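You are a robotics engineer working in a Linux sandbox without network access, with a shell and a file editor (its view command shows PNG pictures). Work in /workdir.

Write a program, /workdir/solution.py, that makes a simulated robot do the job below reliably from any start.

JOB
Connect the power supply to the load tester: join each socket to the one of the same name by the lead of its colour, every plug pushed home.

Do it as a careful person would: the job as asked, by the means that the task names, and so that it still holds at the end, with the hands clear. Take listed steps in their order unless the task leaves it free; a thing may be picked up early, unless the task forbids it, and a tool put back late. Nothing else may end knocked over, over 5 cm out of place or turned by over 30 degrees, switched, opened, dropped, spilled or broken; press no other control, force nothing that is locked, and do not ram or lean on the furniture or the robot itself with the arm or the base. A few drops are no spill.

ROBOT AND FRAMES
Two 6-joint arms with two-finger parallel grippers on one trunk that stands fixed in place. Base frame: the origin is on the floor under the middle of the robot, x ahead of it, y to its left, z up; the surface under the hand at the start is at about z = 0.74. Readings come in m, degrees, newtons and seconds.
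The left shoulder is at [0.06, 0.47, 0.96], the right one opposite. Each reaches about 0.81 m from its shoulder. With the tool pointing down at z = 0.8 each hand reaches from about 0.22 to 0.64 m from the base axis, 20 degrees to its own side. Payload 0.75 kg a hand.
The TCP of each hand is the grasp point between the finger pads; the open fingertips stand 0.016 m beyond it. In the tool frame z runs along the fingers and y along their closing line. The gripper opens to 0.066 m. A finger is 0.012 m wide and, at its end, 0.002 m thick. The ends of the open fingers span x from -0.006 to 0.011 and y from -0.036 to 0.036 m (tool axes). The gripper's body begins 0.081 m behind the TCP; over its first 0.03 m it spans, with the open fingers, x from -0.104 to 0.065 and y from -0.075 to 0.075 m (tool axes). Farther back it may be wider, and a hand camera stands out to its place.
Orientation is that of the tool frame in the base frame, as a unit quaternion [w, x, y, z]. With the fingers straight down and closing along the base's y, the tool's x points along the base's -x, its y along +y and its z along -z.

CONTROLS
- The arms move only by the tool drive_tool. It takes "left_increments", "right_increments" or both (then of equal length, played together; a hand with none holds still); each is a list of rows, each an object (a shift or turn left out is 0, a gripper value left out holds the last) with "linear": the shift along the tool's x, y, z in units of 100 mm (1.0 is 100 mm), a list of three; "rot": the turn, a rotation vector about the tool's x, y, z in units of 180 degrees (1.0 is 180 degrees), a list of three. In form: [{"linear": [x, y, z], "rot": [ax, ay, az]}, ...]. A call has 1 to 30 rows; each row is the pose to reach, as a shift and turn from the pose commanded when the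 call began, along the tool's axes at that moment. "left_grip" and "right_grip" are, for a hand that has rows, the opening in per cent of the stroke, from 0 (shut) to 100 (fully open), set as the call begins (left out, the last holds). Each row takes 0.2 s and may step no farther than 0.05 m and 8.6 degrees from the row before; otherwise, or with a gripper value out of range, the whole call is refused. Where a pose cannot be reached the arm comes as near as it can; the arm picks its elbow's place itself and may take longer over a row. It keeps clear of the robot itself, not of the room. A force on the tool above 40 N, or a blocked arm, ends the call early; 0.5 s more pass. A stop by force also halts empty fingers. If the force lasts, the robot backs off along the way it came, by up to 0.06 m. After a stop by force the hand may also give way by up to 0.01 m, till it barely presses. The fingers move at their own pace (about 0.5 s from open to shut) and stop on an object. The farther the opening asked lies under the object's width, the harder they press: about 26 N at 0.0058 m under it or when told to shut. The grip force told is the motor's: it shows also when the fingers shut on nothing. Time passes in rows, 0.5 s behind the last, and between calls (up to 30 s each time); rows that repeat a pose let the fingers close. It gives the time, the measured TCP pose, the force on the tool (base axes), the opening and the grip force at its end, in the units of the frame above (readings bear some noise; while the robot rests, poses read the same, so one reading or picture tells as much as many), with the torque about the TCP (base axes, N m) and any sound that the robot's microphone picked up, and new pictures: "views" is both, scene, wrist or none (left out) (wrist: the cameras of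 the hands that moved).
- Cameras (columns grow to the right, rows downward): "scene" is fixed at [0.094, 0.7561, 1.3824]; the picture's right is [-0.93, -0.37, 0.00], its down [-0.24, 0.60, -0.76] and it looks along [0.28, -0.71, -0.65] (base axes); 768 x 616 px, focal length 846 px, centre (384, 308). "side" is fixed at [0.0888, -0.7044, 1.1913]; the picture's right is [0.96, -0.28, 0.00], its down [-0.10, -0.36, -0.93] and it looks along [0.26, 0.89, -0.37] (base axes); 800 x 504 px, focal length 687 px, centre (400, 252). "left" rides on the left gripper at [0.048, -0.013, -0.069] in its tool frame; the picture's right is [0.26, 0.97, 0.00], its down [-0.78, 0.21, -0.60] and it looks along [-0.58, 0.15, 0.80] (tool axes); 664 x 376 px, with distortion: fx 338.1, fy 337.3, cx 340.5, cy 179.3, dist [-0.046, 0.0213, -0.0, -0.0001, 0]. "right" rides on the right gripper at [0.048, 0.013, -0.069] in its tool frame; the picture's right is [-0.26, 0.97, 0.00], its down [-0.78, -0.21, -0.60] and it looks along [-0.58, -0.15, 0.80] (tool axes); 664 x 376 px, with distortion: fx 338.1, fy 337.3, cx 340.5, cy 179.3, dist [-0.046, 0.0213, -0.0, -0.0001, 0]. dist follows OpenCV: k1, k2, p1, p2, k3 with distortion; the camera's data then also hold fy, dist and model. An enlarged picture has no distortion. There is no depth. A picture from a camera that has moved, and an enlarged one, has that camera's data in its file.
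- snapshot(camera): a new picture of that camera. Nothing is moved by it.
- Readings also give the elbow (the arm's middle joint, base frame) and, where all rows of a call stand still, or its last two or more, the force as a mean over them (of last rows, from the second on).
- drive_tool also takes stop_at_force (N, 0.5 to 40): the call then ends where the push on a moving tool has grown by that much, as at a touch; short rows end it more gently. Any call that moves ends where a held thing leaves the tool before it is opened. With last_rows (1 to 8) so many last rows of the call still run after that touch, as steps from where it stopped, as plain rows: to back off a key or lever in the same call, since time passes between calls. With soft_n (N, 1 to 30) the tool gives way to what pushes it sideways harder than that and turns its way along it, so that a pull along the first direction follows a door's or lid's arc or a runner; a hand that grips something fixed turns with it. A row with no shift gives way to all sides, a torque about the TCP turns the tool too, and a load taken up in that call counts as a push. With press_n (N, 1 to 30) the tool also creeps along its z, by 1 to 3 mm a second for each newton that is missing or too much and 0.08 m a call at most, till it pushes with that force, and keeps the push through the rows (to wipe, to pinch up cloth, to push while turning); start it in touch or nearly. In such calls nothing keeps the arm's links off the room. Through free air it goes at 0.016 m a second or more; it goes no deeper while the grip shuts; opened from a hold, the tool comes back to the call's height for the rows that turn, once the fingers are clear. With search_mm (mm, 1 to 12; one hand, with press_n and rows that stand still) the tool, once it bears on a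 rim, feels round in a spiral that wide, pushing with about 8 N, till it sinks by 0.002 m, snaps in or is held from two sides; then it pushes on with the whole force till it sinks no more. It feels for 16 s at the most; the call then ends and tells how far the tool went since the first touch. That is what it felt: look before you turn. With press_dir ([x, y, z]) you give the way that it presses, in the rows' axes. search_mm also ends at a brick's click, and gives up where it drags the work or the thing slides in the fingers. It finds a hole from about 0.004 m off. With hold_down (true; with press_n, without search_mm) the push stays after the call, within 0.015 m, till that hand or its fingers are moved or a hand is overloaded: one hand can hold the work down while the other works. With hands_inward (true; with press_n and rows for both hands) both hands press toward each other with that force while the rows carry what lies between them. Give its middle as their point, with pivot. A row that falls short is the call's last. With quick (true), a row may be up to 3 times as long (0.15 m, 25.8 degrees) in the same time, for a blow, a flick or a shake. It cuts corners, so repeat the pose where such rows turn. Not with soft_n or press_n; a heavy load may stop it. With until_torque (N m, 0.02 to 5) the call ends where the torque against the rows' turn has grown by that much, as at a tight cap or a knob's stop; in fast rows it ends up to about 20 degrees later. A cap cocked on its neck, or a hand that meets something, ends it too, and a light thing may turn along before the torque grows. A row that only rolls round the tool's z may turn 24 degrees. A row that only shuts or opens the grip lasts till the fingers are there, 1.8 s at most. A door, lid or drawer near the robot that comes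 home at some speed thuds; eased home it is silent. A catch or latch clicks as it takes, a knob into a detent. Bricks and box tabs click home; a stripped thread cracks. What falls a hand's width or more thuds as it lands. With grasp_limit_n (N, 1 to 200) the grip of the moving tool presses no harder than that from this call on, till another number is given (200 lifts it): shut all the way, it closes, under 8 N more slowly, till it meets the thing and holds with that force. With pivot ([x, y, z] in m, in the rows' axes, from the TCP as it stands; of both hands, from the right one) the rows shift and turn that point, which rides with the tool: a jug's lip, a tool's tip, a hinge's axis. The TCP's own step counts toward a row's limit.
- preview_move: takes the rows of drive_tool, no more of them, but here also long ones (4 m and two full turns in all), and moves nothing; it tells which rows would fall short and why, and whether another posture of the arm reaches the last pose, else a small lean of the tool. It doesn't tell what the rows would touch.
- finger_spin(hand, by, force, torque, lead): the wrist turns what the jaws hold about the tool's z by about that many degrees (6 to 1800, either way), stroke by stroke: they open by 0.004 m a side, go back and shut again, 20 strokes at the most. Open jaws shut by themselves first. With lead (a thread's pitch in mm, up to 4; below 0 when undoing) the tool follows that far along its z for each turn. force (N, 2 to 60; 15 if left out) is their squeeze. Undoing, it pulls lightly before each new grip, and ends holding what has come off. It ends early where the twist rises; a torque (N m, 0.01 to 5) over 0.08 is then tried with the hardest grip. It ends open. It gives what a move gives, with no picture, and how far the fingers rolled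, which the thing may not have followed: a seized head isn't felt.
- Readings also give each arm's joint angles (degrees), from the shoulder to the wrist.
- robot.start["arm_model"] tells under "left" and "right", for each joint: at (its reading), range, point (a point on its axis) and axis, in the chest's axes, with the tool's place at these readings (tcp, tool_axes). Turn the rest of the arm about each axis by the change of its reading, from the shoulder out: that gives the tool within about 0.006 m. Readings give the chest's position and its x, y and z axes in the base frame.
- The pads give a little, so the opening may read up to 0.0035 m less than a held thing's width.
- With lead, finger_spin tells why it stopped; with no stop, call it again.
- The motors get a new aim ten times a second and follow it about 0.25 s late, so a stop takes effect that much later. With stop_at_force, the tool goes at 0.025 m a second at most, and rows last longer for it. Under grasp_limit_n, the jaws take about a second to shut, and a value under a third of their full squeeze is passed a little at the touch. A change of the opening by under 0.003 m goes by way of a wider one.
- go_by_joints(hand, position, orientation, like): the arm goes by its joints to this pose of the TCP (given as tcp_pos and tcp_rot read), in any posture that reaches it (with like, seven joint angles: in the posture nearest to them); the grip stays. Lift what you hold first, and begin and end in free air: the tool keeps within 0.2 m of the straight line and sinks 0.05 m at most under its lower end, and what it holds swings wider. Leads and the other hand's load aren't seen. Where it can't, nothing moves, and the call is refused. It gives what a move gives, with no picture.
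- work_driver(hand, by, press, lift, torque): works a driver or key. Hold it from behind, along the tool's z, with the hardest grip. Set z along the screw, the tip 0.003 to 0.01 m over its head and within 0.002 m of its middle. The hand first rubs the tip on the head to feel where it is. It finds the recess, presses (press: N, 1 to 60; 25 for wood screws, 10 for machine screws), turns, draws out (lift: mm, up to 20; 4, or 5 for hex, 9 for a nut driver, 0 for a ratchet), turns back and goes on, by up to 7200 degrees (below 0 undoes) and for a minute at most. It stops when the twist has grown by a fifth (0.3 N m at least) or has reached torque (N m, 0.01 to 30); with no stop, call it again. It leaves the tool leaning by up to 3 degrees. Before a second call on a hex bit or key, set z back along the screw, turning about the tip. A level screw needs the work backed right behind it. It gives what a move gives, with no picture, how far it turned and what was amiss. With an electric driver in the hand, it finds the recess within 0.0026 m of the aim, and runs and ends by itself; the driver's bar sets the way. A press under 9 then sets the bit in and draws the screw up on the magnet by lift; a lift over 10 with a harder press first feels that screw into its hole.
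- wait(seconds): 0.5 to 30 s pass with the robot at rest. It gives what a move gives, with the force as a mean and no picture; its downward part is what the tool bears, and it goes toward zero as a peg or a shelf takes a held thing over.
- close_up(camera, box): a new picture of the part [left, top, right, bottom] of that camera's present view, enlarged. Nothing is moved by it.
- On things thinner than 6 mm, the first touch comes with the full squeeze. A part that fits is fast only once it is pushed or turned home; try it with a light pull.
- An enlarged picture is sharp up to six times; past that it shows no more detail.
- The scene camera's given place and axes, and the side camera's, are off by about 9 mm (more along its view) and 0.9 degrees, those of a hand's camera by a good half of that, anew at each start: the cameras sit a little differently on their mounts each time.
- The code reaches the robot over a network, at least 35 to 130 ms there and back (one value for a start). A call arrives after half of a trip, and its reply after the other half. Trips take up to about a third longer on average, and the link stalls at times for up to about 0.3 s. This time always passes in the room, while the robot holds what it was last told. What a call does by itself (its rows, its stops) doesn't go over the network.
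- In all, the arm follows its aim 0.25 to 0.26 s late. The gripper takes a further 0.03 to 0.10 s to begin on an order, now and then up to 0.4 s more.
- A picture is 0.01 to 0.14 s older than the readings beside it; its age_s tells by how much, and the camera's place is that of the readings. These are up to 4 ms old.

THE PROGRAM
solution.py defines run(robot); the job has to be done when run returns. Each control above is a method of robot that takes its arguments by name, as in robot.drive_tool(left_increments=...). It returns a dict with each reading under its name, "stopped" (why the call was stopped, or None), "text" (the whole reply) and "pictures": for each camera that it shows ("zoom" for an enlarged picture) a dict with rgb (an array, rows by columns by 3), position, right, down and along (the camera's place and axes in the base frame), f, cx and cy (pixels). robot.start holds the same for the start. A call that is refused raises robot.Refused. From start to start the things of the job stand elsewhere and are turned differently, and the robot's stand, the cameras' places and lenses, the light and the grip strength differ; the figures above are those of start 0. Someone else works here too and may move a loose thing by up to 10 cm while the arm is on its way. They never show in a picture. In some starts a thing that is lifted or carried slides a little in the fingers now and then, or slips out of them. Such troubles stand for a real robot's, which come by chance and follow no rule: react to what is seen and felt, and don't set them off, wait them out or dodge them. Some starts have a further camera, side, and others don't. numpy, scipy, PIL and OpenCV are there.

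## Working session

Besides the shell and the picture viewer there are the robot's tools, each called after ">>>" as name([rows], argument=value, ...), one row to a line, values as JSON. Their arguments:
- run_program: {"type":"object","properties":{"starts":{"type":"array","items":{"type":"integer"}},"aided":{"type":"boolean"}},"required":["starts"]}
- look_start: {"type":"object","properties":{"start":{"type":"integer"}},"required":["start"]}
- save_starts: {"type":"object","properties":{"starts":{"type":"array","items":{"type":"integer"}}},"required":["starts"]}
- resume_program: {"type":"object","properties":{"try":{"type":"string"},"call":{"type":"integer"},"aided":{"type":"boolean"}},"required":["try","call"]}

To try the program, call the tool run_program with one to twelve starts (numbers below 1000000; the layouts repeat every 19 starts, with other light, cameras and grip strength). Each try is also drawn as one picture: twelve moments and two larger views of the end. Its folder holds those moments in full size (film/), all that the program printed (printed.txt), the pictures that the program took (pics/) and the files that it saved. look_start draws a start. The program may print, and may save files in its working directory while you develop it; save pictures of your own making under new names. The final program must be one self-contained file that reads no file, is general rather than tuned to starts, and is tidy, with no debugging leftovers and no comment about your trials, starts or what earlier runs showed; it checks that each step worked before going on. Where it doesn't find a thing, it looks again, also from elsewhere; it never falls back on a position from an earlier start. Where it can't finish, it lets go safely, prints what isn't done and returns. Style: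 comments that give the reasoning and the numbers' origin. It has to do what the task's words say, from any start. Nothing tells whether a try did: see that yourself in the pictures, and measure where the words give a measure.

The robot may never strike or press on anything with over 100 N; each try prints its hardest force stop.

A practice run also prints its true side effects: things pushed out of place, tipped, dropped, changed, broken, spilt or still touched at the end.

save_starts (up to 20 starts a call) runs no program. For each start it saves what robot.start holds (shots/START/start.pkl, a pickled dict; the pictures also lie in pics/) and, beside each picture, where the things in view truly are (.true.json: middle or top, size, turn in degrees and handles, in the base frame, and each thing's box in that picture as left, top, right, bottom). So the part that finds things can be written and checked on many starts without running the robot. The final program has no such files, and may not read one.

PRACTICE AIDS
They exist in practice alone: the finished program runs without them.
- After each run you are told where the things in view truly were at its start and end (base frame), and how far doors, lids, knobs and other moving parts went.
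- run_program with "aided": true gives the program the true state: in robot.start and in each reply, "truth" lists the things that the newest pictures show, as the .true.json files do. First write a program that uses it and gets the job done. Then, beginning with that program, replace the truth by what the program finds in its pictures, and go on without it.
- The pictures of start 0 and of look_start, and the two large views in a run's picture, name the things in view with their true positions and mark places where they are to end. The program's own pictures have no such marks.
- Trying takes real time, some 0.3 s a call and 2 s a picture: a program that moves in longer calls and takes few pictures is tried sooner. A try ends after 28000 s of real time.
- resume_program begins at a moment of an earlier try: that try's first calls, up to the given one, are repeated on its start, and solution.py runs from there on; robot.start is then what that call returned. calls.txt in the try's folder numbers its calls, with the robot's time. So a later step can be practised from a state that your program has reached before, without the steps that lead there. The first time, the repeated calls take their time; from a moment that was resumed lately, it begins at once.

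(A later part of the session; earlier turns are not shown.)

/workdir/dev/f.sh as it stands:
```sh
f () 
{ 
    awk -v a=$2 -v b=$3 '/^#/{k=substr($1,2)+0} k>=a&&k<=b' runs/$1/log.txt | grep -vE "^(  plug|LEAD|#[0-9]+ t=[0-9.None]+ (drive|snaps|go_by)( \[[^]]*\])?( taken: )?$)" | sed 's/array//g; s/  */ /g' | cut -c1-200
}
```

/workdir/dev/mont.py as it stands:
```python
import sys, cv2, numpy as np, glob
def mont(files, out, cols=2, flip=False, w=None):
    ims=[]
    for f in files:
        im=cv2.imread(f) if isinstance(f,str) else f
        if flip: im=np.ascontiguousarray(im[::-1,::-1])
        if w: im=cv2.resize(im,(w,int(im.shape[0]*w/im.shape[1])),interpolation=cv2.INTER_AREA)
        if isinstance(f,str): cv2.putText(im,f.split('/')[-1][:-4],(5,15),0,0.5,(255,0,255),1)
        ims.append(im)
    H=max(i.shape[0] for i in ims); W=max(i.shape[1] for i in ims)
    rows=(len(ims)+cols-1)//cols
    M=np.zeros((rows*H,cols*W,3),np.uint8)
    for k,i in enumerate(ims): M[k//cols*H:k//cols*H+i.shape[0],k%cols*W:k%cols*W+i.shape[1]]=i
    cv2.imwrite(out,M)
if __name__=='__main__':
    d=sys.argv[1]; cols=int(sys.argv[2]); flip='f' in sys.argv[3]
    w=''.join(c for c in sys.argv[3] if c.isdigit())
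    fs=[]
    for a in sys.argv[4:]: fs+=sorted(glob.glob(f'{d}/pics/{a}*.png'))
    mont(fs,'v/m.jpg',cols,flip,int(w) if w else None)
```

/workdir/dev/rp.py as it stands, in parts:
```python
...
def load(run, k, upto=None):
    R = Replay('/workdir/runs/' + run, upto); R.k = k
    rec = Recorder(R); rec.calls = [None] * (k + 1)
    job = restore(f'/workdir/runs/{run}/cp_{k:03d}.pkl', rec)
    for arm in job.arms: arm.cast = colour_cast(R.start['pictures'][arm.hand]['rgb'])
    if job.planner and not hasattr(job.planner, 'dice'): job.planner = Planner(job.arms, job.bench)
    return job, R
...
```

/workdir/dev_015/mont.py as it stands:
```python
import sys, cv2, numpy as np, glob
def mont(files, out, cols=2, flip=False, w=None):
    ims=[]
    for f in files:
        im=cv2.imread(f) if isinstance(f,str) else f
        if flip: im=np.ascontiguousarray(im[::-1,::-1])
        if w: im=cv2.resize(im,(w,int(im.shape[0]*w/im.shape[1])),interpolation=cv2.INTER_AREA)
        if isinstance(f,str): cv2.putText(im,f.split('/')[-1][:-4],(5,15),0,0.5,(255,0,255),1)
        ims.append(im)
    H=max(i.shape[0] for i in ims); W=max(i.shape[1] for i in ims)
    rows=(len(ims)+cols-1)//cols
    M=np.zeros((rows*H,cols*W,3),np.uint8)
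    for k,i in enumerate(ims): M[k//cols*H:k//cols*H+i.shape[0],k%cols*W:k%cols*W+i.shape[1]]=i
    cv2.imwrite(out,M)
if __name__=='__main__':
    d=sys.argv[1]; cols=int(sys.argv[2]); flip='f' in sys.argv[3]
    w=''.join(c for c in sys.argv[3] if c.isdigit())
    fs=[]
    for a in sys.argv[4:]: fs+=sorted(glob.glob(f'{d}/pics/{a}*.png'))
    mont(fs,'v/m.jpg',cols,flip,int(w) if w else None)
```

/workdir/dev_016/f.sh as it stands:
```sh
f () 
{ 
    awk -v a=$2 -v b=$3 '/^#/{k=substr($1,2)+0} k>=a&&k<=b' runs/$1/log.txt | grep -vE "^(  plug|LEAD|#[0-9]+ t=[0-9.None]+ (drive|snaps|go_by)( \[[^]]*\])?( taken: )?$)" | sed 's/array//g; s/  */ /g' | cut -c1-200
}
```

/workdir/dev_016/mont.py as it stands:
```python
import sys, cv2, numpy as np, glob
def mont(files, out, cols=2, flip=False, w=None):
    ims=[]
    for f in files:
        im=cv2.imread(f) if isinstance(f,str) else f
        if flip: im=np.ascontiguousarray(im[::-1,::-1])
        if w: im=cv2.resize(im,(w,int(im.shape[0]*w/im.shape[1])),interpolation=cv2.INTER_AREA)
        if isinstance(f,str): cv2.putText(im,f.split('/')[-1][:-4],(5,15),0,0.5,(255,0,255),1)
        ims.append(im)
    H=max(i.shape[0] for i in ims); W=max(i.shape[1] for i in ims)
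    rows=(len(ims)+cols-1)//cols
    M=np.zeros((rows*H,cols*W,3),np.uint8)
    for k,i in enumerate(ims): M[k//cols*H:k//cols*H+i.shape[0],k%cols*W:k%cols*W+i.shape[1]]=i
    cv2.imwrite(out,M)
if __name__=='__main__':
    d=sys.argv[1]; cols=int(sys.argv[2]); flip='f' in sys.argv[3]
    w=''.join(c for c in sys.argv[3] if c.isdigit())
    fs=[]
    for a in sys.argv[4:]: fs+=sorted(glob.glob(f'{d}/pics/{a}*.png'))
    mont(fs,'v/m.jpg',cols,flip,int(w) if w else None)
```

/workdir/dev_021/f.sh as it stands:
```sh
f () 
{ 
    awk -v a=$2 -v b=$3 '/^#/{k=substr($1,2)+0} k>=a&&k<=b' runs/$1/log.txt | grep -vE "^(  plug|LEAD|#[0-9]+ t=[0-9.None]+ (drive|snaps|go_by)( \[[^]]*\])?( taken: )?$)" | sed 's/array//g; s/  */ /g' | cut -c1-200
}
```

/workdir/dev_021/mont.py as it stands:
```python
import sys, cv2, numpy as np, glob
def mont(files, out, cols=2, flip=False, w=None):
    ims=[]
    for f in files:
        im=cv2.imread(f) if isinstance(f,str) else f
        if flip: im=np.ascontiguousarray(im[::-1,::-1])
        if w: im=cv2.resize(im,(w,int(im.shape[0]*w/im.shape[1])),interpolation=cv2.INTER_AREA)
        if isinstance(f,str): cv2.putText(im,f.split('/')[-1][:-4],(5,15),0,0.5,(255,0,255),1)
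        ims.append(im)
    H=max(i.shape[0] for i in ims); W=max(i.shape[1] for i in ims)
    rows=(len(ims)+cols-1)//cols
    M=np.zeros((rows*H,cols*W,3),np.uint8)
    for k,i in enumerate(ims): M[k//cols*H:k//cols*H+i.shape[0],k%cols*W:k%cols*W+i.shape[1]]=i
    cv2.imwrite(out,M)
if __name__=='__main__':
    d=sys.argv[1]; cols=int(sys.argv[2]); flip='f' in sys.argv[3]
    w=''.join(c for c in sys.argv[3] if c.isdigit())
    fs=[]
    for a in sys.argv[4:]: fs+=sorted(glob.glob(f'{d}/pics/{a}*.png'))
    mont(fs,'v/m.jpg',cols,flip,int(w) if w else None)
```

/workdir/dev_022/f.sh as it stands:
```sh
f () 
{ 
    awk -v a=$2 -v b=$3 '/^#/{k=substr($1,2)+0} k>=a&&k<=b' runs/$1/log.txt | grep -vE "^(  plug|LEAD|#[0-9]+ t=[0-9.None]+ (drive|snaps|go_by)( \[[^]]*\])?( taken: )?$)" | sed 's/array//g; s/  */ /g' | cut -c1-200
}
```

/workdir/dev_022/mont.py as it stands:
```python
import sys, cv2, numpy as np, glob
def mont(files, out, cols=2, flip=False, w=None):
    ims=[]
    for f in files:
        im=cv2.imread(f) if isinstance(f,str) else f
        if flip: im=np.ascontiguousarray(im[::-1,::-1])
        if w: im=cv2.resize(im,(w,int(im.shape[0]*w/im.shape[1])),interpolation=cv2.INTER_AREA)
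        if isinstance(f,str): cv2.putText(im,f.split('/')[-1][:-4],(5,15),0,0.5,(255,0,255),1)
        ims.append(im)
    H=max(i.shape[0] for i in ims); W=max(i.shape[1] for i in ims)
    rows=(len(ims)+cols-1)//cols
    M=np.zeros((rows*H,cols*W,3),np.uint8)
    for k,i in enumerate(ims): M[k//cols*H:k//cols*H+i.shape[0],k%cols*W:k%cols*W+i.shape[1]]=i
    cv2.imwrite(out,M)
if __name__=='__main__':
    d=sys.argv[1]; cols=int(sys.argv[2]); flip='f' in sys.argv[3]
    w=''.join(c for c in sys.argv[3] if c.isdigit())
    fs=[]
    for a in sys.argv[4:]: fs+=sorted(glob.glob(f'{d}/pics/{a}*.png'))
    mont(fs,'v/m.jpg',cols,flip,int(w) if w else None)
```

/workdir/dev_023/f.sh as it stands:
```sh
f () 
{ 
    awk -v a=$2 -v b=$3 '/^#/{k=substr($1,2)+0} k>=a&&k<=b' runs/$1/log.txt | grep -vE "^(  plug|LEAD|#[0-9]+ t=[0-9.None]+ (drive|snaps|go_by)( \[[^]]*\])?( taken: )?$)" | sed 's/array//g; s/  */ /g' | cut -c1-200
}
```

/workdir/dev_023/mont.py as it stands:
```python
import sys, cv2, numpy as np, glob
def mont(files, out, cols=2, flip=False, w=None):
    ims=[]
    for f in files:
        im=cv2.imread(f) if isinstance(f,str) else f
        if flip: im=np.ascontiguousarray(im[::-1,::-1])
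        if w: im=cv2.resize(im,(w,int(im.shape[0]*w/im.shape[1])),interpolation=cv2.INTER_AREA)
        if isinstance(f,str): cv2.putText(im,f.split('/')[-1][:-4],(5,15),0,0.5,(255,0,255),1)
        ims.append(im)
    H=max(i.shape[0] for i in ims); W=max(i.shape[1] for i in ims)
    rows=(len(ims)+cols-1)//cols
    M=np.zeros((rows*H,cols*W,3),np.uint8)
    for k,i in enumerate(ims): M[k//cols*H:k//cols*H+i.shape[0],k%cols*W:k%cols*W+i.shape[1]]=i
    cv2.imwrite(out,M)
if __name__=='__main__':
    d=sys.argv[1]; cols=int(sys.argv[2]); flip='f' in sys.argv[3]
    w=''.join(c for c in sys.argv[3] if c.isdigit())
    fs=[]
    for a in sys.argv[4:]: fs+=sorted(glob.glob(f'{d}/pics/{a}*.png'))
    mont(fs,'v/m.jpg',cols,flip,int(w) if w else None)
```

>>> run_program(starts=[3010,3012,3013,3014,3016,3018,3020,3011,3009,3006,3017,3005])

```text
start 3010: the program ran to its end; ended at 744 s after 284 calls; force stops 0; side effects: none; picture: runs/032_start3010/film.png
truly, at the start (base frame, m): orange test lead middle [0.275, 0.0, 0.744]; orange block plug middle [0.259, 0.22, 0.746], turned 4.0 degrees; orange block plug middle [0.29, -0.221, 0.746], turned -176.0 degrees; blue test lead middle [0.346, 0.128, 0.744]; blue block plug middle [0.373, 0.347, 0.746], turned -7.0 degrees; blue block plug middle [0.32, -0.091, 0.746], turned 173.0 degrees; red test lead middle [0.384, -0.018, 0.744]; red block plug middle [0.376, 0.203, 0.746], turned 2.0 degrees; red block plug middle [0.393, -0.238, 0.746], turned -178.0 degrees; yellow test lead middle [0.414, 0.055, 0.744]; yellow block plug middle [0.411, 0.276, 0.746], turned 1.0 degrees; yellow block plug middle [0.417, -0.166, 0.746], turned -179.0 degrees; green test lead middle [0.5, 0.099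, 0.744]; green block plug middle [0.489, 0.319, 0.746], turned 9.0 degrees; green block plug middle [0.49, -0.122, 0.746], turned 176.0 degrees
truly, at the end (base frame, m): orange test lead middle [0.401, 0.132, 0.761]; orange block plug middle [0.507, 0.241, 0.767], turned -90.0 degrees; orange block plug middle [0.507, 0.023, 0.768], turned -90.0 degrees; blue test lead middle [0.412, 0.054, 0.753]; blue block plug middle [0.507, 0.189, 0.766], turned -90.0 degrees; blue block plug middle [0.507, -0.081, 0.768], turned -90.0 degrees; red test lead middle [0.427, -0.017, 0.759]; red block plug middle [0.507, 0.143, 0.766], turned -89.0 degrees; red block plug middle [0.507, -0.177, 0.768], turned -91.0 degrees; yellow test lead middle [0.406, 0.089, 0.775]; yellow block plug middle [0.507, 0.209, 0.802], turned -90.0 degrees; yellow block plug middle [0.507, -0.033, 0.768], turned -90.0 degrees; green test lead middle [0.42, 0.02, 0.769]; green block plug middle [0.507, 0.165, 0.802], turned -90.0 degrees; green block plug middle [0.507, -0.127, 0.768], turned -91.0 degrees; one key cap middle [0.55, 0.488, 0.754], turned -90.0 degrees
All ten plugs are home.
g>@21 b@43 y>@85 r@106 g@146 o@189 o+@220 y@246 t 743.6

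start 3012: the program ran to its end; ended at 720 s after 300 calls; force stops 0; side effects: none; picture: runs/032_start3012/film.png
truly, at the start (base frame, m): orange test lead middle [0.233, -0.032, 0.744]; orange block plug middle [0.223, 0.189, 0.746], turned 2.0 degrees; orange block plug middle [0.242, -0.253, 0.746], turned -178.0 degrees; blue test lead middle [0.286, 0.109, 0.744]; blue block plug middle [0.271, 0.329, 0.746], turned 4.0 degrees; blue block plug middle [0.3, -0.112, 0.746], turned -176.0 degrees; red test lead middle [0.321, -0.019, 0.744]; red block plug middle [0.327, 0.202, 0.746], turned -2.0 degrees; red block plug middle [0.315, -0.239, 0.746], turned 178.0 degrees; yellow test lead middle [0.446, 0.08, 0.744]; yellow block plug middle [0.443, 0.301, 0.746], turned 1.0 degrees; yellow block plug middle [0.449, -0.141, 0.746], turned -179.0 degrees; green test lead middle [0.416, -0.003, 0.744]; green block plug middle [0.408, 0.218, 0.746], turned 2.0 degrees; green block plug middle [0.423, -0.224, 0.746], turned -178.0 degrees; one key cap middle [0.5, 0.488, 0.754], turned -90.0 degrees
truly, at the end (base frame, m): orange test lead middle [0.351, 0.132, 0.755]; orange block plug middle [0.457, 0.241, 0.766], turned -90.0 degrees; orange block plug middle [0.457, 0.023, 0.768], turned -90.0 degrees; blue test lead middle [0.362, 0.055, 0.754]; blue block plug middle [0.457, 0.189, 0.766], turned -90.0 degrees; blue block plug middle [0.457, -0.081, 0.768], turned -90.0 degrees; red test lead middle [0.377, -0.018, 0.756]; red block plug middle [0.457, 0.142, 0.766], turned -88.0 degrees; red block plug middle [0.457, -0.176, 0.768], turned -91.0 degrees; yellow test lead middle [0.356, 0.089, 0.771]; yellow block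 plug middle [0.457, 0.209, 0.802], turned -89.0 degrees; yellow block plug middle [0.457, -0.033, 0.768], turned -90.0 degrees; green test lead middle [0.368, 0.02, 0.773]; green block plug middle [0.457, 0.165, 0.802], turned -90.0 degrees; green block plug middle [0.457, -0.127, 0.768], turned -90.0 degrees; one key cap middle [0.5, 0.488, 0.754], turned -90.0 degrees
All ten plugs are home.
y>@20 b>@39 g>@56 r@75 b@120 o>@159 o@176 y@215 g@256 t 719.8

start 3013: the program ran to its end; ended at 942 s after 381 calls; force stops 1, the hardest at 40 N; side effects: none; picture: runs/032_start3013/film.png
truly, at the start (base frame, m): orange test lead middle [0.292, 0.134, 0.744]; orange block plug middle [0.311, 0.354, 0.746], turned -3.0 degrees; orange block plug middle [0.286, -0.086, 0.746], turned -174.0 degrees; blue test lead middle [0.33, 0.064, 0.744]; blue block plug middle [0.291, 0.28, 0.747], turned 16.0 degrees; blue block plug middle [0.331, -0.155, 0.746], turned 175.0 degrees; red test lead middle [0.388, -0.003, 0.744]; red block plug middle [0.438, 0.21, 0.75], turned -20.0 degrees; red block plug middle [0.388, -0.221, 0.746], turned -170.0 degrees; yellow test lead middle [0.435, 0.11, 0.744]; yellow block plug middle [0.459, 0.33, 0.746], turned -4.0 degrees; yellow block plug middle [0.414, -0.11, 0.746], turned 176.0 degrees; green test lead middle [0.401, 0.032, 0.748]; green block plug middle [0.256, 0.197, 0.747], turned 47.0 degrees; green block plug middle [0.508, -0.158, 0.746], turned -159.0 degrees
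truly, at the end (base frame, m): orange test lead middle [0.401, 0.131, 0.76]; orange block plug middle [0.507, 0.241, 0.766], turned -90.0 degrees; orange block plug middle [0.507, 0.023, 0.768], turned -90.0 degrees; blue test lead middle [0.412, 0.054, 0.754]; blue block plug middle [0.507, 0.189, 0.766], turned -90.0 degrees; blue block plug middle [0.507, -0.081, 0.768], turned -90.0 degrees; red test lead middle [0.428, -0.017, 0.755]; red block plug middle [0.507, 0.143, 0.766], turned -89.0 degrees; red block plug middle [0.507, -0.177, 0.768], turned -90.0 degrees; yellow test lead middle [0.406, 0.089, 0.774]; yellow block plug middle [0.507, 0.209, 0.802], turned -90.0 degrees; yellow block plug middle [0.507, -0.033, 0.768], turned -90.0 degrees; green test lead middle [0.42, 0.02, 0.768]; green block plug middle [0.507, 0.165, 0.802], turned -89.0 degrees; green block plug middle [0.507, -0.127, 0.768], turned -90.0 degrees; one key cap middle [0.55, 0.488, 0.754], turned -90.0 degrees
Setback: stopped in row 7 (left hand): the held thing left the tool; the commanded pose is now the measured one.
While letting go: stopped in row 1 (right hand): the force on the tool passed its limit at 40 N (the readings are from after the stop); the commanded pose is now the measured one.
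Setback: stopped in row 8 (right hand): the held thing left the tool; the commanded pose is now the measured one.
Setback: stopped in row 8 (left hand): the held thing left the tool; the commanded pose is now the measured one.
All ten plugs are home.
g>@21 b>@38 r>@56 y>@72 r@94 b@131 !141 b@154 !161 b@173 g@209 o@249 o+@280 !290 o+@297 y@340 t 942.0

start 3014: the program ran to its end; ended at 785 s after 308 calls; force stops 0; side effects: none; picture: runs/032_start3014/film.png
truly, at the start (base frame, m): orange test lead middle [0.273, 0.053, 0.744]; orange block plug middle [0.284, 0.274, 0.746], turned -3.0 degrees; orange block plug middle [0.261, -0.167, 0.746], turned 177.0 degrees; blue test lead middle [0.373, 0.124, 0.744]; blue block plug middle [0.383, 0.344, 0.746], turned -3.0 degrees; blue block plug middle [0.369, -0.097, 0.746], turned -179.0 degrees; red test lead middle [0.351, 0.029, 0.744]; red block plug middle [0.362, 0.25, 0.746], turned -2.0 degrees; red block plug middle [0.348, -0.192, 0.746], turned -177.0 degrees; yellow test lead middle [0.51, 0.163, 0.744]; yellow block plug middle [0.515, 0.384, 0.746], turned -1.0 degrees; yellow block plug middle [0.505, -0.058, 0.746], turned 179.0 degrees; green test lead middle [0.448, 0.097, 0.744]; green block plug middle [0.452, 0.318, 0.746], turned -1.0 degrees; green block plug middle [0.444, -0.124, 0.746], turned 179.0 degrees
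truly, at the end (base frame, m): orange test lead middle [0.401, 0.182, 0.761]; orange block plug middle [0.507, 0.291, 0.767], turned -90.0 degrees; orange block plug middle [0.507, 0.073, 0.769], turned -90.0 degrees; blue test lead middle [0.412, 0.104, 0.754]; blue block plug middle [0.507, 0.239, 0.766], turned -90.0 degrees; blue block plug middle [0.507, -0.031, 0.768], turned -90.0 degrees; red test lead middle [0.427, 0.034, 0.756]; red block plug middle [0.507, 0.193, 0.766], turned -90.0 degrees; red block plug middle [0.507, -0.126, 0.768], turned -92.0 degrees; yellow test lead middle [0.406, 0.139, 0.774]; yellow block plug middle [0.507, 0.259, 0.802], turned -90.0 degrees; yellow block plug middle [0.507, 0.017, 0.768], turned -90.0 degrees; green test lead middle [0.419, 0.07, 0.769]; green block plug middle [0.507, 0.215, 0.802], turned -90.0 degrees; green block plug middle [0.507, -0.077, 0.768], turned -91.0 degrees; one key cap middle [0.55, 0.538, 0.754], turned -90.0 degrees
All ten plugs are home.
g>@21 r>@40 y>@56 r@75 b@113 g@150 o@189 o+@218 y@244 y+@277 t 784.5

start 3016: the program ran to its end; ended at 701 s after 286 calls; force stops 0; side effects: none; picture: runs/032_start3016/film.png
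truly, at the start (base frame, m): orange test lead middle [0.29, 0.06, 0.744]; orange block plug middle [0.296, 0.281, 0.746], turned -2.0 degrees; orange block plug middle [0.284, -0.16, 0.746], turned 178.0 degrees; blue test lead middle [0.357, 0.086, 0.744]; blue block plug middle [0.354, 0.307, 0.746], turned 1.0 degrees; blue block plug middle [0.36, -0.134, 0.746], turned -179.0 degrees; red test lead middle [0.374, -0.003, 0.745]; red block plug middle [0.337, 0.214, 0.747], turned 17.0 degrees; red block plug middle [0.395, -0.223, 0.746], turned -174.0 degrees; yellow test lead middle [0.416, 0.089, 0.744]; yellow block plug middle [0.4, 0.309, 0.746], turned 6.0 degrees; yellow block plug middle [0.444, -0.13, 0.746], turned -167.0 degrees; green test lead middle [0.485, 0.044, 0.744]; green block plug middle [0.461, 0.263, 0.746], turned 6.0 degrees; green block plug middle [0.508, -0.176, 0.746], turned -174.0 degrees; one key cap middle [0.55, 0.488, 0.754], turned -90.0 degrees
truly, at the end (base frame, m): orange test lead middle [0.401, 0.133, 0.754]; orange block plug middle [0.507, 0.241, 0.766], turned -90.0 degrees; orange block plug middle [0.507, 0.023, 0.768], turned -91.0 degrees; blue test lead middle [0.412, 0.054, 0.754]; blue block plug middle [0.507, 0.189, 0.766], turned -89.0 degrees; blue block plug middle [0.507, -0.081, 0.768], turned -90.0 degrees; red test lead middle [0.427, -0.017, 0.762]; red block plug middle [0.507, 0.143, 0.766], turned -89.0 degrees; red block plug middle [0.507, -0.177, 0.768], turned -91.0 degrees; yellow test lead middle [0.407, 0.09, 0.769]; yellow block plug middle [0.507, 0.209, 0.802], turned -90.0 degrees; yellow block plug middle [0.507, -0.033, 0.769], turned -90.0 degrees; green test lead middle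 [0.418, 0.019, 0.776]; green block plug middle [0.507, 0.165, 0.802], turned -90.0 degrees; green block plug middle [0.507, -0.127, 0.768], turned -90.0 degrees; one key cap middle [0.55, 0.488, 0.754], turned -90.0 degrees
All ten plugs are home.
g>@21 r>@39 b@55 o@93 o+@125 g>@153 y@172 r@211 g@246 t 701.1

start 3018: the program ran to its end; ended at 787 s after 317 calls; force stops 0; side effects: none; picture: runs/032_start3018/film.png
truly, at the start (base frame, m): orange test lead middle [0.27, 0.179, 0.744]; orange block plug middle [0.264, 0.4, 0.746], turned 2.0 degrees; orange block plug middle [0.276, -0.042, 0.746], turned -178.0 degrees; blue test lead middle [0.343, 0.181, 0.746]; blue block plug middle [0.313, 0.399, 0.746], turned 6.0 degrees; blue block plug middle [0.399, -0.032, 0.755], turned -158.0 degrees; red test lead middle [0.363, 0.052, 0.744]; red block plug middle [0.374, 0.273, 0.746], turned -2.0 degrees; red block plug middle [0.343, -0.168, 0.746], turned 173.0 degrees; yellow test lead middle [0.408, 0.147, 0.744]; yellow block plug middle [0.414, 0.368, 0.746], turned -2.0 degrees; yellow block plug middle [0.401, -0.074, 0.746], turned 178.0 degrees; green test lead middle [0.455, 0.1, 0.744]; green block plug middle [0.466, 0.32, 0.746], turned -3.0 degrees; green block plug middle [0.444, -0.121, 0.746], turned 177.0 degrees; one key cap middle [0.55, 0.588, 0.754], turned -90.0 degrees
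truly, at the end (base frame, m): orange test lead middle [0.4, 0.231, 0.761]; orange block plug middle [0.506, 0.341, 0.766], turned -89.0 degrees; orange block plug middle [0.507, 0.123, 0.769], turned -90.0 degrees; blue test lead middle [0.412, 0.154, 0.754]; blue block plug middle [0.507, 0.289, 0.766], turned -90.0 degrees; blue block plug middle [0.507, 0.019, 0.768], turned -90.0 degrees; red test lead middle [0.427, 0.083, 0.755]; red block plug middle [0.507, 0.243, 0.766], turned -89.0 degrees; red block plug middle [0.507, -0.077, 0.768], turned -91.0 degrees; yellow test lead middle [0.405, 0.189, 0.774]; yellow block plug middle [0.507, 0.309, 0.802], turned -90.0 degrees; yellow block plug middle [0.507, 0.067, 0.768], turned -90.0 degrees; green test lead middle [0.419, 0.12, 0.769]; green block plug middle [0.507, 0.265, 0.802], turned -89.0 degrees; green block plug middle [0.507, -0.027, 0.768], turned -91.0 degrees; one key cap middle [0.55, 0.588, 0.754], turned -90.0 degrees
Setback: the right hand has no proper hold on the green lead.
All ten plugs are home.
b>@21 g>@41 !52 r@62 b@100 b+@128 g@153 o@194 o+@226 y@255 y+@290 t 787.0

start 3020: the program ran to its end; ended at 606 s after 250 calls; force stops 0; side effects: none; picture: runs/032_start3020/film.png
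truly, at the start (base frame, m): orange test lead middle [0.3, -0.086, 0.744]; orange block plug middle [0.309, 0.134, 0.746], turned -2.0 degrees; orange block plug middle [0.291, -0.307, 0.746], turned 178.0 degrees; blue test lead middle [0.331, 0.053, 0.744]; blue block plug middle [0.354, 0.273, 0.746], turned -6.0 degrees; blue block plug middle [0.309, -0.167, 0.746], turned 174.0 degrees; red test lead middle [0.393, -0.086, 0.744]; red block plug middle [0.378, 0.134, 0.746], turned 4.0 degrees; red block plug middle [0.408, -0.307, 0.746], turned -176.0 degrees; yellow test lead middle [0.427, 0.026, 0.744]; yellow block plug middle [0.434, 0.247, 0.746], turned -2.0 degrees; yellow block plug middle [0.419, -0.195, 0.746], turned 178.0 degrees; green test lead middle [0.486, -0.082, 0.744]; green block plug middle [0.495, 0.139, 0.746], turned -2.0 degrees; green block plug middle [0.477, -0.303, 0.746], turned 178.0 degrees
truly, at the end (base frame, m): orange test lead middle [0.401, 0.082, 0.754]; orange block plug middle [0.507, 0.191, 0.767], turned -90.0 degrees; orange block plug middle [0.507, -0.027, 0.768], turned -90.0 degrees; blue test lead middle [0.411, 0.004, 0.757]; blue block plug middle [0.507, 0.139, 0.766], turned -89.0 degrees; blue block plug middle [0.507, -0.131, 0.768], turned -90.0 degrees; red test lead middle [0.427, -0.067, 0.763]; red block plug middle [0.507, 0.093, 0.766], turned -90.0 degrees; red block plug middle [0.507, -0.227, 0.768], turned -90.0 degrees; yellow test lead middle [0.406, 0.039, 0.772]; yellow block plug middle [0.507, 0.159, 0.802], turned -90.0 degrees; yellow block plug middle [0.507, -0.083, 0.768], turned -90.0 degrees; green test lead middle [0.418, -0.031, 0.777]; green block plug middle [0.507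, 0.115, 0.802], turned -90.0 degrees; green block plug middle [0.507, -0.177, 0.768], turned -90.0 degrees; key drying rack middle [0.596, 0.48, 0.746], turned -90.0 degrees
All ten plugs are home.
r>@20 g>@40 o@60 b@98 y@133 r@173 g@208 t 605.7

start 3011: the program ran to its end; ended at 686 s after 276 calls; force stops 0; side effects: none; picture: runs/032_start3011/film.png
truly, at the start (base frame, m): orange test lead middle [0.247, 0.028, 0.744]; orange block plug middle [0.245, 0.249, 0.746], turned 0.0 degrees; orange block plug middle [0.249, -0.193, 0.746], turned -180.0 degrees; blue test lead middle [0.278, 0.106, 0.744]; blue block plug middle [0.269, 0.327, 0.746], turned 2.0 degrees; blue block plug middle [0.288, -0.114, 0.746], turned -178.0 degrees; red test lead middle [0.325, -0.024, 0.744]; red block plug middle [0.343, 0.196, 0.746], turned -5.0 degrees; red block plug middle [0.306, -0.244, 0.746], turned 175.0 degrees; yellow test lead middle [0.391, 0.127, 0.744]; yellow block plug middle [0.405, 0.348, 0.746], turned -4.0 degrees; yellow block plug middle [0.385, -0.094, 0.746], turned 178.0 degrees; green test lead middle [0.411, -0.003, 0.744]; green block plug middle [0.419, 0.218, 0.747], turned 86.0 degrees; green block plug middle [0.419, -0.223, 0.747], turned 92.0 degrees; one key cap middle [0.5, 0.488, 0.754], turned -90.0 degrees
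truly, at the end (base frame, m): orange test lead middle [0.351, 0.131, 0.76]; orange block plug middle [0.457, 0.241, 0.766], turned -90.0 degrees; orange block plug middle [0.457, 0.023, 0.769], turned -90.0 degrees; blue test lead middle [0.362, 0.054, 0.753]; blue block plug middle [0.457, 0.189, 0.766], turned -90.0 degrees; blue block plug middle [0.457, -0.081, 0.768], turned -90.0 degrees; red test lead middle [0.377, -0.016, 0.755]; red block plug middle [0.457, 0.143, 0.766], turned -89.0 degrees; red block plug middle [0.456, -0.176, 0.768], turned -93.0 degrees; yellow test lead middle [0.356, 0.089, 0.774]; yellow block plug middle [0.457, 0.209, 0.802], turned -90.0 degrees; yellow block plug middle [0.457, -0.033, 0.769], turned -90.0 degrees; green test lead middle [0.371, 0.02, 0.77]; green block plug middle [0.457, 0.165, 0.802], turned -17.0 degrees; one key cap middle [0.5, 0.488, 0.754], turned -90.0 degrees; slash key cap middle [0.5, 0.53, 0.754], turned -90.0 degrees
All ten plugs are home.
r>@21 y>@38 g>@56 r@74 b@112 g@150 o@192 y@233 t 686.3

start 3009: the program ran to its end; ended at 850 s after 337 calls; force stops 0; side effects: none; picture: runs/032_start3009/film.png
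truly, at the start (base frame, m): orange test lead middle [0.273, 0.11, 0.744]; orange block plug middle [0.278, 0.331, 0.746], turned -1.0 degrees; orange block plug middle [0.269, -0.111, 0.746], turned 179.0 degrees; blue test lead middle [0.366, 0.192, 0.744]; blue block plug middle [0.38, 0.412, 0.746], turned -7.0 degrees; blue block plug middle [0.36, -0.029, 0.746], turned 177.0 degrees; red test lead middle [0.406, 0.072, 0.744]; red block plug middle [0.44, 0.289, 0.751], turned -15.0 degrees; red block plug middle [0.407, -0.148, 0.746], turned -175.0 degrees; yellow test lead middle [0.427, 0.19, 0.744]; yellow block plug middle [0.438, 0.411, 0.746], turned -3.0 degrees; yellow block plug middle [0.418, -0.03, 0.746], turned 179.0 degrees; green test lead middle [0.495, 0.094, 0.744]; green block plug middle [0.486, 0.315, 0.746], turned 2.0 degrees; green block plug middle [0.504, -0.127, 0.746], turned -178.0 degrees
truly, at the end (base frame, m): orange test lead middle [0.401, 0.232, 0.761]; orange block plug middle [0.507, 0.341, 0.767], turned -90.0 degrees; orange block plug middle [0.507, 0.123, 0.769], turned -90.0 degrees; blue test lead middle [0.411, 0.154, 0.753]; blue block plug middle [0.507, 0.289, 0.766], turned -89.0 degrees; blue block plug middle [0.507, 0.019, 0.768], turned -91.0 degrees; red test lead middle [0.427, 0.084, 0.759]; red block plug middle [0.507, 0.243, 0.766], turned -90.0 degrees; red block plug middle [0.507, -0.077, 0.768], turned -91.0 degrees; yellow test lead middle [0.406, 0.189, 0.774]; yellow block plug middle [0.507, 0.309, 0.802], turned -90.0 degrees; yellow block plug middle [0.507, 0.067, 0.768], turned -90.0 degrees; green test lead middle [0.419, 0.12, 0.77]; green block plug middle [0.507, 0.265,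 0.802], turned -90.0 degrees; green block plug middle [0.507, -0.027, 0.768], turned -90.0 degrees; one key cap middle [0.55, 0.588, 0.754], turned -90.0 degrees
All ten plugs are home.
g>@22 r>@41 b@60 b+@91 y>@118 r@138 g@177 o@217 o+@249 y@276 y+@310 t 849.8

start 3006: the program ran to its end; ended at 782 s after 293 calls; force stops 0; side effects: none; picture: runs/032_start3006/film.png
truly, at the start (base frame, m): orange test lead middle [0.266, 0.095, 0.744]; orange block plug middle [0.265, 0.316, 0.746], turned 0.0 degrees; orange block plug middle [0.266, -0.126, 0.746], turned -180.0 degrees; blue test lead middle [0.409, 0.131, 0.744]; blue block plug middle [0.49, 0.336, 0.746], turned -21.0 degrees; blue block plug middle [0.318, -0.07, 0.746], turned 153.0 degrees; red test lead middle [0.374, 0.004, 0.746]; red block plug middle [0.365, 0.224, 0.746], turned 1.0 degrees; red block plug middle [0.397, -0.216, 0.746], turned -171.0 degrees; yellow test lead middle [0.476, 0.123, 0.748]; yellow block plug middle [0.419, 0.336, 0.747], turned 18.0 degrees; yellow block plug middle [0.508, -0.094, 0.747], turned -177.0 degrees; green test lead middle [0.486, 0.031, 0.744]; green block plug middle [0.487, 0.251, 0.746], turned 6.0 degrees; green block plug middle [0.459, -0.188, 0.746], turned 171.0 degrees
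truly, at the end (base frame, m): orange test lead middle [0.401, 0.133, 0.754]; orange block plug middle [0.507, 0.241, 0.766], turned -90.0 degrees; orange block plug middle [0.507, 0.023, 0.768], turned -91.0 degrees; blue test lead middle [0.411, 0.054, 0.759]; blue block plug middle [0.507, 0.189, 0.766], turned -90.0 degrees; blue block plug middle [0.507, -0.081, 0.768], turned -90.0 degrees; red test lead middle [0.428, -0.017, 0.756]; red block plug middle [0.507, 0.143, 0.766], turned -90.0 degrees; red block plug middle [0.507, -0.177, 0.768], turned -91.0 degrees; yellow test lead middle [0.406, 0.089, 0.773]; yellow block plug middle [0.507, 0.209, 0.802], turned -90.0 degrees; yellow block plug middle [0.507, -0.033, 0.768], turned -90.0 degrees; green test lead middle [0.418, 0.019, 0.774]; green block plug middle [0.507, 0.165, 0.802], turned -89.0 degrees; green block plug middle [0.507, -0.127, 0.768], turned -90.0 degrees; one key cap middle [0.55, 0.488, 0.754], turned -90.0 degrees
All ten plugs are home.
y>@21 g>@41 r@59 o@96 o+@128 y>@156 b@174 y@213 g@252 t 782.4

start 3017: the program ran to its end; ended at 969 s after 368 calls; force stops 0; side effects: none; picture: runs/032_start3017/film.png
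truly, at the start (base frame, m): orange test lead middle [0.228, 0.118, 0.744]; orange block plug middle [0.234, 0.339, 0.746], turned -2.0 degrees; orange block plug middle [0.222, -0.103, 0.746], turned 178.0 degrees; blue test lead middle [0.321, 0.217, 0.744]; blue block plug middle [0.332, 0.438, 0.746], turned -4.0 degrees; blue block plug middle [0.316, -0.004, 0.746], turned -179.0 degrees; red test lead middle [0.305, 0.077, 0.744]; red block plug middle [0.321, 0.297, 0.752], turned -6.0 degrees; red block plug middle [0.293, -0.144, 0.746], turned 176.0 degrees; yellow test lead middle [0.428, 0.144, 0.746]; yellow block plug middle [0.458, 0.361, 0.746], turned -2.0 degrees; yellow block plug middle [0.363, -0.066, 0.747], turned 157.0 degrees; green test lead middle [0.413, 0.084, 0.744]; green block plug middle [0.391, 0.304, 0.746], turned 4.0 degrees; green block plug middle [0.428, -0.136, 0.746], turned -178.0 degrees; one key cap middle [0.5, 0.588, 0.754], turned -90.0 degrees
truly, at the end (base frame, m): orange test lead middle [0.351, 0.231, 0.761]; orange block plug middle [0.457, 0.341, 0.767], turned -90.0 degrees; orange block plug middle [0.457, 0.123, 0.769], turned -90.0 degrees; blue test lead middle [0.362, 0.154, 0.754]; blue block plug middle [0.457, 0.289, 0.766], turned -90.0 degrees; blue block plug middle [0.457, 0.019, 0.768], turned -90.0 degrees; red test lead middle [0.378, 0.083, 0.755]; red block plug middle [0.457, 0.243, 0.766], turned -89.0 degrees; red block plug middle [0.457, -0.077, 0.768], turned -91.0 degrees; yellow test lead middle [0.356, 0.188, 0.775]; yellow block plug middle [0.457, 0.309, 0.802], turned -90.0 degrees; yellow block plug middle [0.457, 0.067, 0.769], turned -90.0 degrees; green test lead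 middle [0.369, 0.12, 0.769]; green block plug middle [0.457, 0.265, 0.802], turned -90.0 degrees; green block plug middle [0.457, -0.027, 0.768], turned -90.0 degrees; one key cap middle [0.5, 0.588, 0.754], turned -90.0 degrees
Setback: stopped in row 4 (left hand): the held thing left the tool; the commanded pose is now the measured one.
All ten plugs are home.
y>@21 !29 r>@41 b>@60 y>@79 g>@96 r@114 b@151 o>@189 g@206 o@247 o+@278 y@304 y+@338 t 969.2

start 3005: the program ran to its end; ended at 765 s after 299 calls; force stops 0; side effects: none; picture: runs/032_start3005/film.png
truly, at the start (base frame, m): orange test lead middle [0.222, -0.028, 0.744]; orange block plug middle [0.231, 0.193, 0.746], turned -3.0 degrees; orange block plug middle [0.215, -0.249, 0.746], turned 175.0 degrees; blue test lead middle [0.258, 0.062, 0.746]; blue block plug middle [0.31, 0.277, 0.746], turned -9.0 degrees; blue block plug middle [0.19, -0.147, 0.747], turned 161.0 degrees; red test lead middle [0.397, 0.137, 0.744]; red block plug middle [0.465, 0.347, 0.746], turned -16.0 degrees; red block plug middle [0.333, -0.075, 0.746], turned 167.0 degrees; yellow test lead middle [0.408, 0.035, 0.746]; yellow block plug middle [0.334, 0.243, 0.747], turned 24.0 degrees; yellow block plug middle [0.451, -0.181, 0.746], turned -174.0 degrees; green test lead middle [0.373, -0.026, 0.744]; green block plug middle [0.443, 0.182, 0.746], turned -24.0 degrees; green block plug middle [0.339, -0.243, 0.746], turned 176.0 degrees
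truly, at the end (base frame, m): orange test lead middle [0.351, 0.132, 0.755]; orange block plug middle [0.457, 0.241, 0.766], turned -90.0 degrees; orange block plug middle [0.456, 0.023, 0.769], turned -90.0 degrees; blue test lead middle [0.361, 0.054, 0.759]; blue block plug middle [0.457, 0.189, 0.766], turned -89.0 degrees; blue block plug middle [0.457, -0.081, 0.768], turned -90.0 degrees; red test lead middle [0.377, -0.017, 0.756]; red block plug middle [0.457, 0.143, 0.766], turned -88.0 degrees; red block plug middle [0.457, -0.177, 0.768], turned -91.0 degrees; yellow test lead middle [0.355, 0.088, 0.777]; yellow block plug middle [0.457, 0.209, 0.802], turned -90.0 degrees; yellow block plug middle [0.457, -0.033, 0.769], turned -90.0 degrees; green test lead middle [0.368, 0.02, 0.772]; green block plug middle [0.457, 0.165, 0.802], turned -90.0 degrees; green block plug middle [0.457, -0.127, 0.768], turned -90.0 degrees; one key cap middle [0.5, 0.488, 0.754], turned -90.0 degrees
All ten plugs are home.
y>@21 b>@38 y>@55 g>@74 r@90 o>@128 o@146 b@186 g@222 y@261 t 765.0
```

View /workdir/runs/032_start3011/film.png

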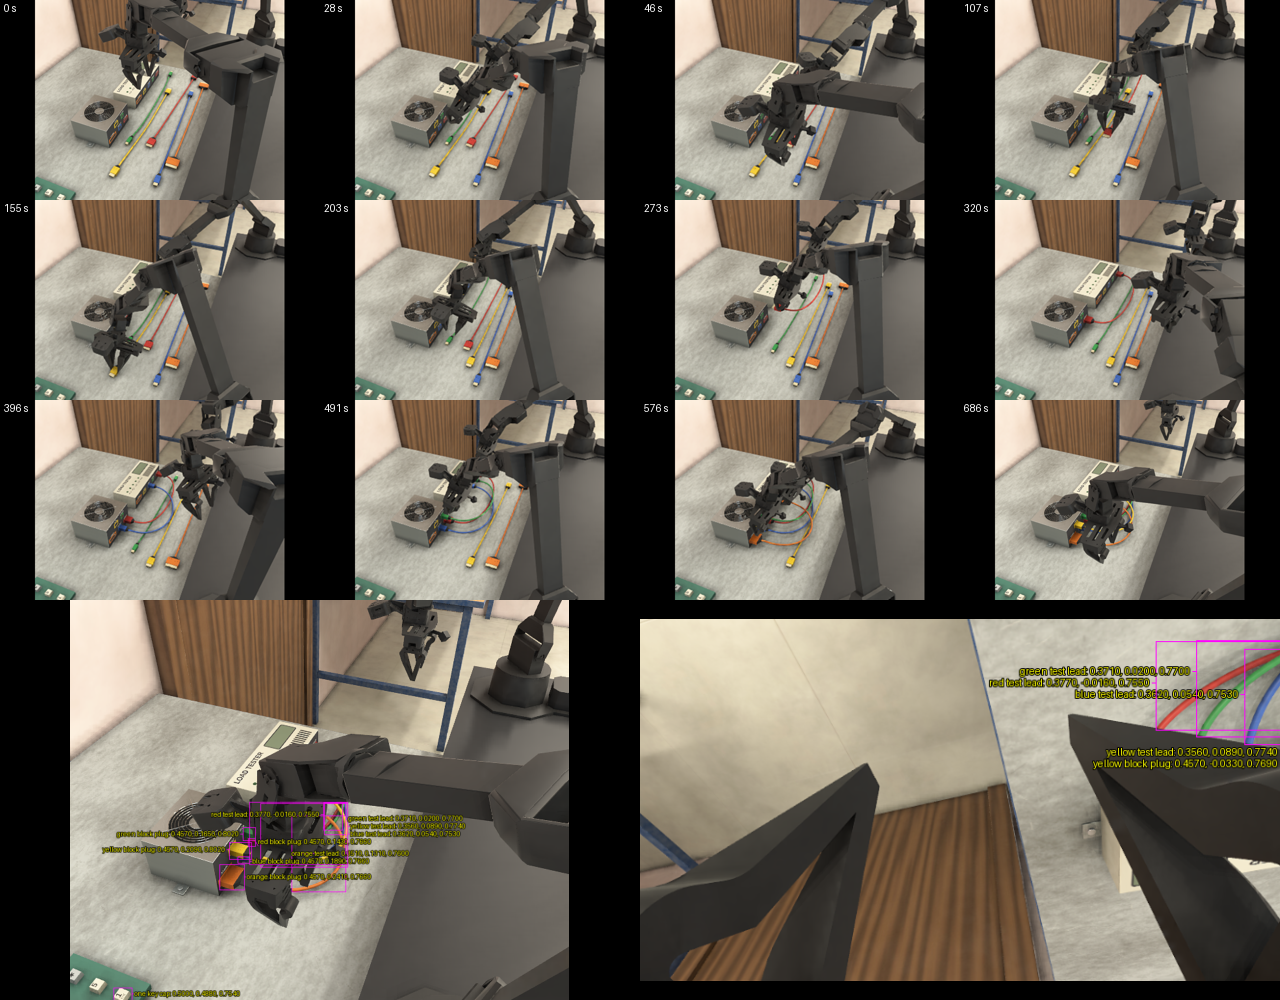

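```bash
cd /workdir; source dev/f.sh; f 032_start3013 131 150 | cut -c1-190; for d in runs/032_*; do grep "^GAPS" $d/log.txt | tail -1 | cut -c1-140; done; grep -h RESEAT runs/03[12]_*/log.txt
```

```text
PLAN b 0.72 b g o y None
TAKE left 0.36 plug [2. 0. 2.] (24, 0, 0) right 0.00 plug [2. 0. 2.] (24, 0, 0)
refit left 2 [-0.2 0.2 -0.5 0.1 0. 0.8]
refit right 2 [-0.4 0.5 -1.7 -1.1 -0.1 -0.8]
refit left 2 [ 0.1 -0.2 0.2 0.1 0. 0. ]
refit right 2 [-0.1 -0.3 -0.1 0.8 -0.1 0.2]
down left [ 0.8 0.7 -0.5 0.5 0.2 0. ] [328.2 272.1 744.3] [ 1.6 -3. 5.1]
down right [-0.8 0.4 1.8 0.2 -0.1 -0.3] [ 330.2 -166.2 741.5] [-1.3 -3. 0.2]
shut left 16.1 [ 0.3 -0.6 0.3 0.4 -0. 0.1]
shut right 16.2 [-1.5 -0.1 1.2 0.4 0. -0.1]
#141 t=416.0 drive stopped: stopped in row 7 (left hand): the held thing left the tool; the commanded pose is now the measured one
SETBACK stopped in row 7 (left hand): the held thing left the tool; the commanded pose is now the measured one
#146 t=422.9 drive stopped: stopped in row 1 (right hand): the force on the tool passed its limit at 40 N (the readings are from after the stop); the commanded pose is now the measured one s
#147 t=424.3 drive stops so far: 1, the hardest at 40 N
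#148 t=425.7 drive stops so far: 1, the hardest at 40 N
#149 t=426.9 drive stops so far: 1, the hardest at 40 N
#150 t=427.7 go_by stops so far: 1, the hardest at 40 N
GAPS {'b0': 0.1, 'b1': 0.3, 'g0': 0.4, 'g1': 0.3, 'o0': 0.3, 'o1': 0.3, 'r0': 0.4, 'r1': 1.1, 'y0': 0.1, 'y1': 0.1} set()
GAPS {'b0': 0.0, 'b1': 0.1, 'g0': 0.2, 'g1': 0.1, 'o0': 0.2, 'o1': 0.3, 'r0': 0.2, 'r1': 0.8, 'y0': 0.1, 'y1': 0.1} set()
GAPS {'b0': 0.1, 'b1': 0.4, 'g0': 0.3, 'g1': 0.1, 'o0': 0.2, 'o1': 0.6, 'r0': 0.4, 'r1': 1.3, 'y0': 0.3, 'y1': 0.2} set()
GAPS {'b0': 0.1, 'b1': 0.7, 'g0': 0.4, 'g1': 0.5, 'o0': 0.1, 'o1': 0.8, 'r0': 0.4, 'r1': 1.0, 'y0': 0.2, 'y1': 0.6} set()
GAPS {'b0': 0.1, 'b1': 0.5, 'g0': 0.3, 'g1': 0.2, 'o0': 0.2, 'o1': 0.3, 'r0': 0.4, 'r1': 1.2, 'y0': 0.8, 'y1': 0.1} set()
GAPS {'b0': 0.1, 'b1': 0.2, 'g0': 0.2, 'g1': 0.1, 'o0': 0.4, 'o1': 0.1, 'r0': 0.6, 'r1': 0.8, 'y0': 0.1, 'y1': 0.1} set()
GAPS {'b0': 0.1, 'b1': 0.1, 'g0': 0.3, 'g1': 0.2, 'o0': 0.1, 'o1': 0.0, 'r0': 0.2, 'r1': 0.5, 'y0': 0.5, 'y1': 0.1} set()
GAPS {'b0': 0.0, 'b1': 0.4, 'g0': 0.4, 'g1': 0.7, 'o0': 0.2, 'o1': 0.3, 'r0': 0.2, 'r1': 1.1, 'y0': 0.1, 'y1': 0.4} set()
GAPS {'b0': 0.1, 'b1': 0.1, 'g0': 0.1, 'g1': 0.2, 'o0': 0.2, 'o1': 0.4, 'r0': 0.3, 'r1': 0.5, 'y0': 0.1, 'y1': 0.2} set()
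GAPS {'b0': 0.2, 'b1': 0.1, 'g0': 0.1, 'g1': 0.2, 'o0': 0.1, 'o1': 0.3, 'r0': 0.1, 'r1': 0.4, 'y0': 0.1, 'y1': 0.1} set()
GAPS {'b0': 0.1, 'b1': 1.0, 'g0': 0.5, 'g1': 0.5, 'o0': 0.3, 'o1': 0.6, 'r0': 0.3, 'r1': 1.0, 'y0': 0.8, 'y1': 0.9} set()
GAPS {'b0': 0.1, 'b1': 0.1, 'g0': 0.1, 'g1': 0.1, 'o0': 0.2, 'o1': 0.3, 'r0': 0.2, 'r1': 0.8, 'y0': 0.2, 'y1': 0.2} set()
RESEAT ('green', 0) 2.2 0.0016326530612244896
```

```bash
cd /workdir; python3 - <<'E'
import pickle, numpy as np
np.set_printoptions(precision=1,suppress=True)
c=pickle.load(open('runs/032_start3013/calls.pkl','rb'))
for k in range(137,151):
    n,kw,r=c[k]
    print(k,n[:5],{a:(len(b) if isinstance(b,list) else b) for a,b in kw.items() if a!='views'}, *[f"{h[0]} {np.array(r[h+'_tcp_pos'])*1000} w{r[h+'_width']*1000:.1f} F{np.array(r[h+'_force'])}" for h in ('left','right')])
E
grep -n "^LEAD" runs/032_start3013/log.txt | sed 's/array//g; s/  */ /g' | sed -n 26,34p; python3 - <<'E'
import sys; sys.path.insert(0,'/workdir/dev')
from mont import mont
mont([f'/workdir/runs/032_start3013/chart_{k:03d}.jpg' for k in (131,154)],'/workdir/v/a.jpg',2)
E
```

```text
137 drive {'right_increments': 2} l [322.3 268.5 760.8] w25.9 F[ 1.4 -1.9  4.5] r [ 323.5 -170.5  760.3] w25.7 F[-2.  -2.7  2. ]
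138 drive {'right_increments': 2} l [322.3 268.5 760.7] w25.9 F[ 1.6 -3.   5.1] r [ 326.7 -169.5  761.2] w25.7 F[-1.3 -3.   0.2]
139 drive {'left_increments': 3, 'left_grip': 0.0, 'right_increments': 3, 'right_grip': 0.0} l [322.3 269.1 760.3] w16.1 F[ 0.9 -1.5  4.6] r [ 326.5 -169.5  761.3] w16.2 F[-2.5 -2.1  0.7]
140 drive {'left_increments': 4, 'right_increments': 4} l [322.9 267.  780.8] w16.0 F[-0.4  0.3 -1.7] r [ 327.4 -167.5  782.8] w16.2 F[-0.6 -0.4 -2.9]
141 drive {'left_increments': 8, 'right_increments': 8} l [324.1 263.1 842.4] w0.0 F[0.4 0.7 0.5] r [ 328.3 -163.5  845.3] w16.2 F[0.7 1.3 0. ]
142 drive {'left_increments': 3, 'left_grip': 39.696969696969695} l [324.7 262.6 841.2] w26.0 F[ 0.5 -0.2  0.5] r [ 328.2 -163.6  844.4] w16.2 F[0.7 0.5 1.7]
143 drive {'left_increments': 4} l [320.7 246.5 875.7] w26.0 F[-0.4  0.  -1.3] r [ 328.1 -163.8  844.1] w16.2 F[1.2 1.4 0.6]
144 drive {'right_increments': 7} l [320.9 246.1 876.6] w26.0 F[ 0.4  0.3 -0.5] r [ 323.7 -173.6  766.4] w16.2 F[ 0.3 -0.6  1.1]
145 drive {'right_increments': 3} l [321.  245.8 876.9] w26.0 F[ 0.4  0.1 -1.6] r [ 324.  -173.6  761.3] w16.2 F[-6.4 -7.6 16. ]
146 drive {'right_increments': 3, 'right_grip': 45.75757575757576} l [321.4 245.4 876.9] w26.0 F[1.1 0.  0.2] r [ 323.6 -173.3  760.8] w26.3 F[-1.2 -2.2  0.5]
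147 drive {'right_increments': 3, 'right_grip': 47.42424242424243} l [321.3 245.5 876.8] w26.0 F[ 0.4 -0.9  0.7] r [ 323.8 -172.9  760.5] w31.5 F[0.2 1.3 2.4]
148 drive {'right_increments': 4} l [321.3 245.5 876.8] w26.0 F[ 0.3 -0.6  0.1] r [ 323.7 -152.3  798.9] w31.5 F[-0.4  0.  -2.1]
149 drive {'right_increments': 3} l [321.3 245.6 876.7] w26.0 F[ 0.8 -1.  -0.2] r [ 322.1 -154.9  869.3] w31.5 F[-1.2 -0.1 -2.1]
150 go_by {'hand': 'left', 'position': 3, 'orientation': 4} l [321.2 245.3 877.1] w26.0 F[-0.5  0.6 -2. ] r [ 322.1 -154.8  869.7] w31.5 F[-0.2  0.3 -1.2]
419:LEAD orange [True, True] [315. 356.7 746.5 89.4 0. 0. ] [290.7 -83.9 746.5 -85.8 0. 0. ]
420:LEAD blue [True, True] [328.8 275.2 746.5 88.7 0. 0. ] [ 329.7 -167.2 746.5 -89.8 0. 0. ]
421:LEAD yellow [True, True] [259.5 306.9 746.5 91.8 0. 0. ] [ 258.2 -135.1 746.5 -89.2 0. 0. ]
422:LEAD green [True, True] [354.4 214.1 746.5 96.5 0. 0. ] [ 355. -226.7 746.5 -92.3 0. 0. ]
487:LEAD orange [True, True] [314.8 356.5 746.5 89.4 0. 0. ] [291. -83.7 746.5 -86.1 0. 0. ]
488:LEAD blue [True, True] [327. 271.1 746.5 90.8 0. 0. ] [ 326.9 -171. 746.5 -90.4 0. 0. ]
489:LEAD yellow [True, True] [259.7 306.9 746.5 92.4 0. 0. ] [ 257.6 -134.5 746.5 -90.2 0. 0. ]
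490:LEAD green [True, True] [354.6 214.2 746.5 96.4 0. 0. ] [ 355.1 -226.6 746.5 -91.9 0. 0. ]
552:LEAD orange [True, True] [314.4 356.3 746.5 86.8 0. 0. ] [290.9 -83.3 746.5 -83.7 0. 0. ]
```

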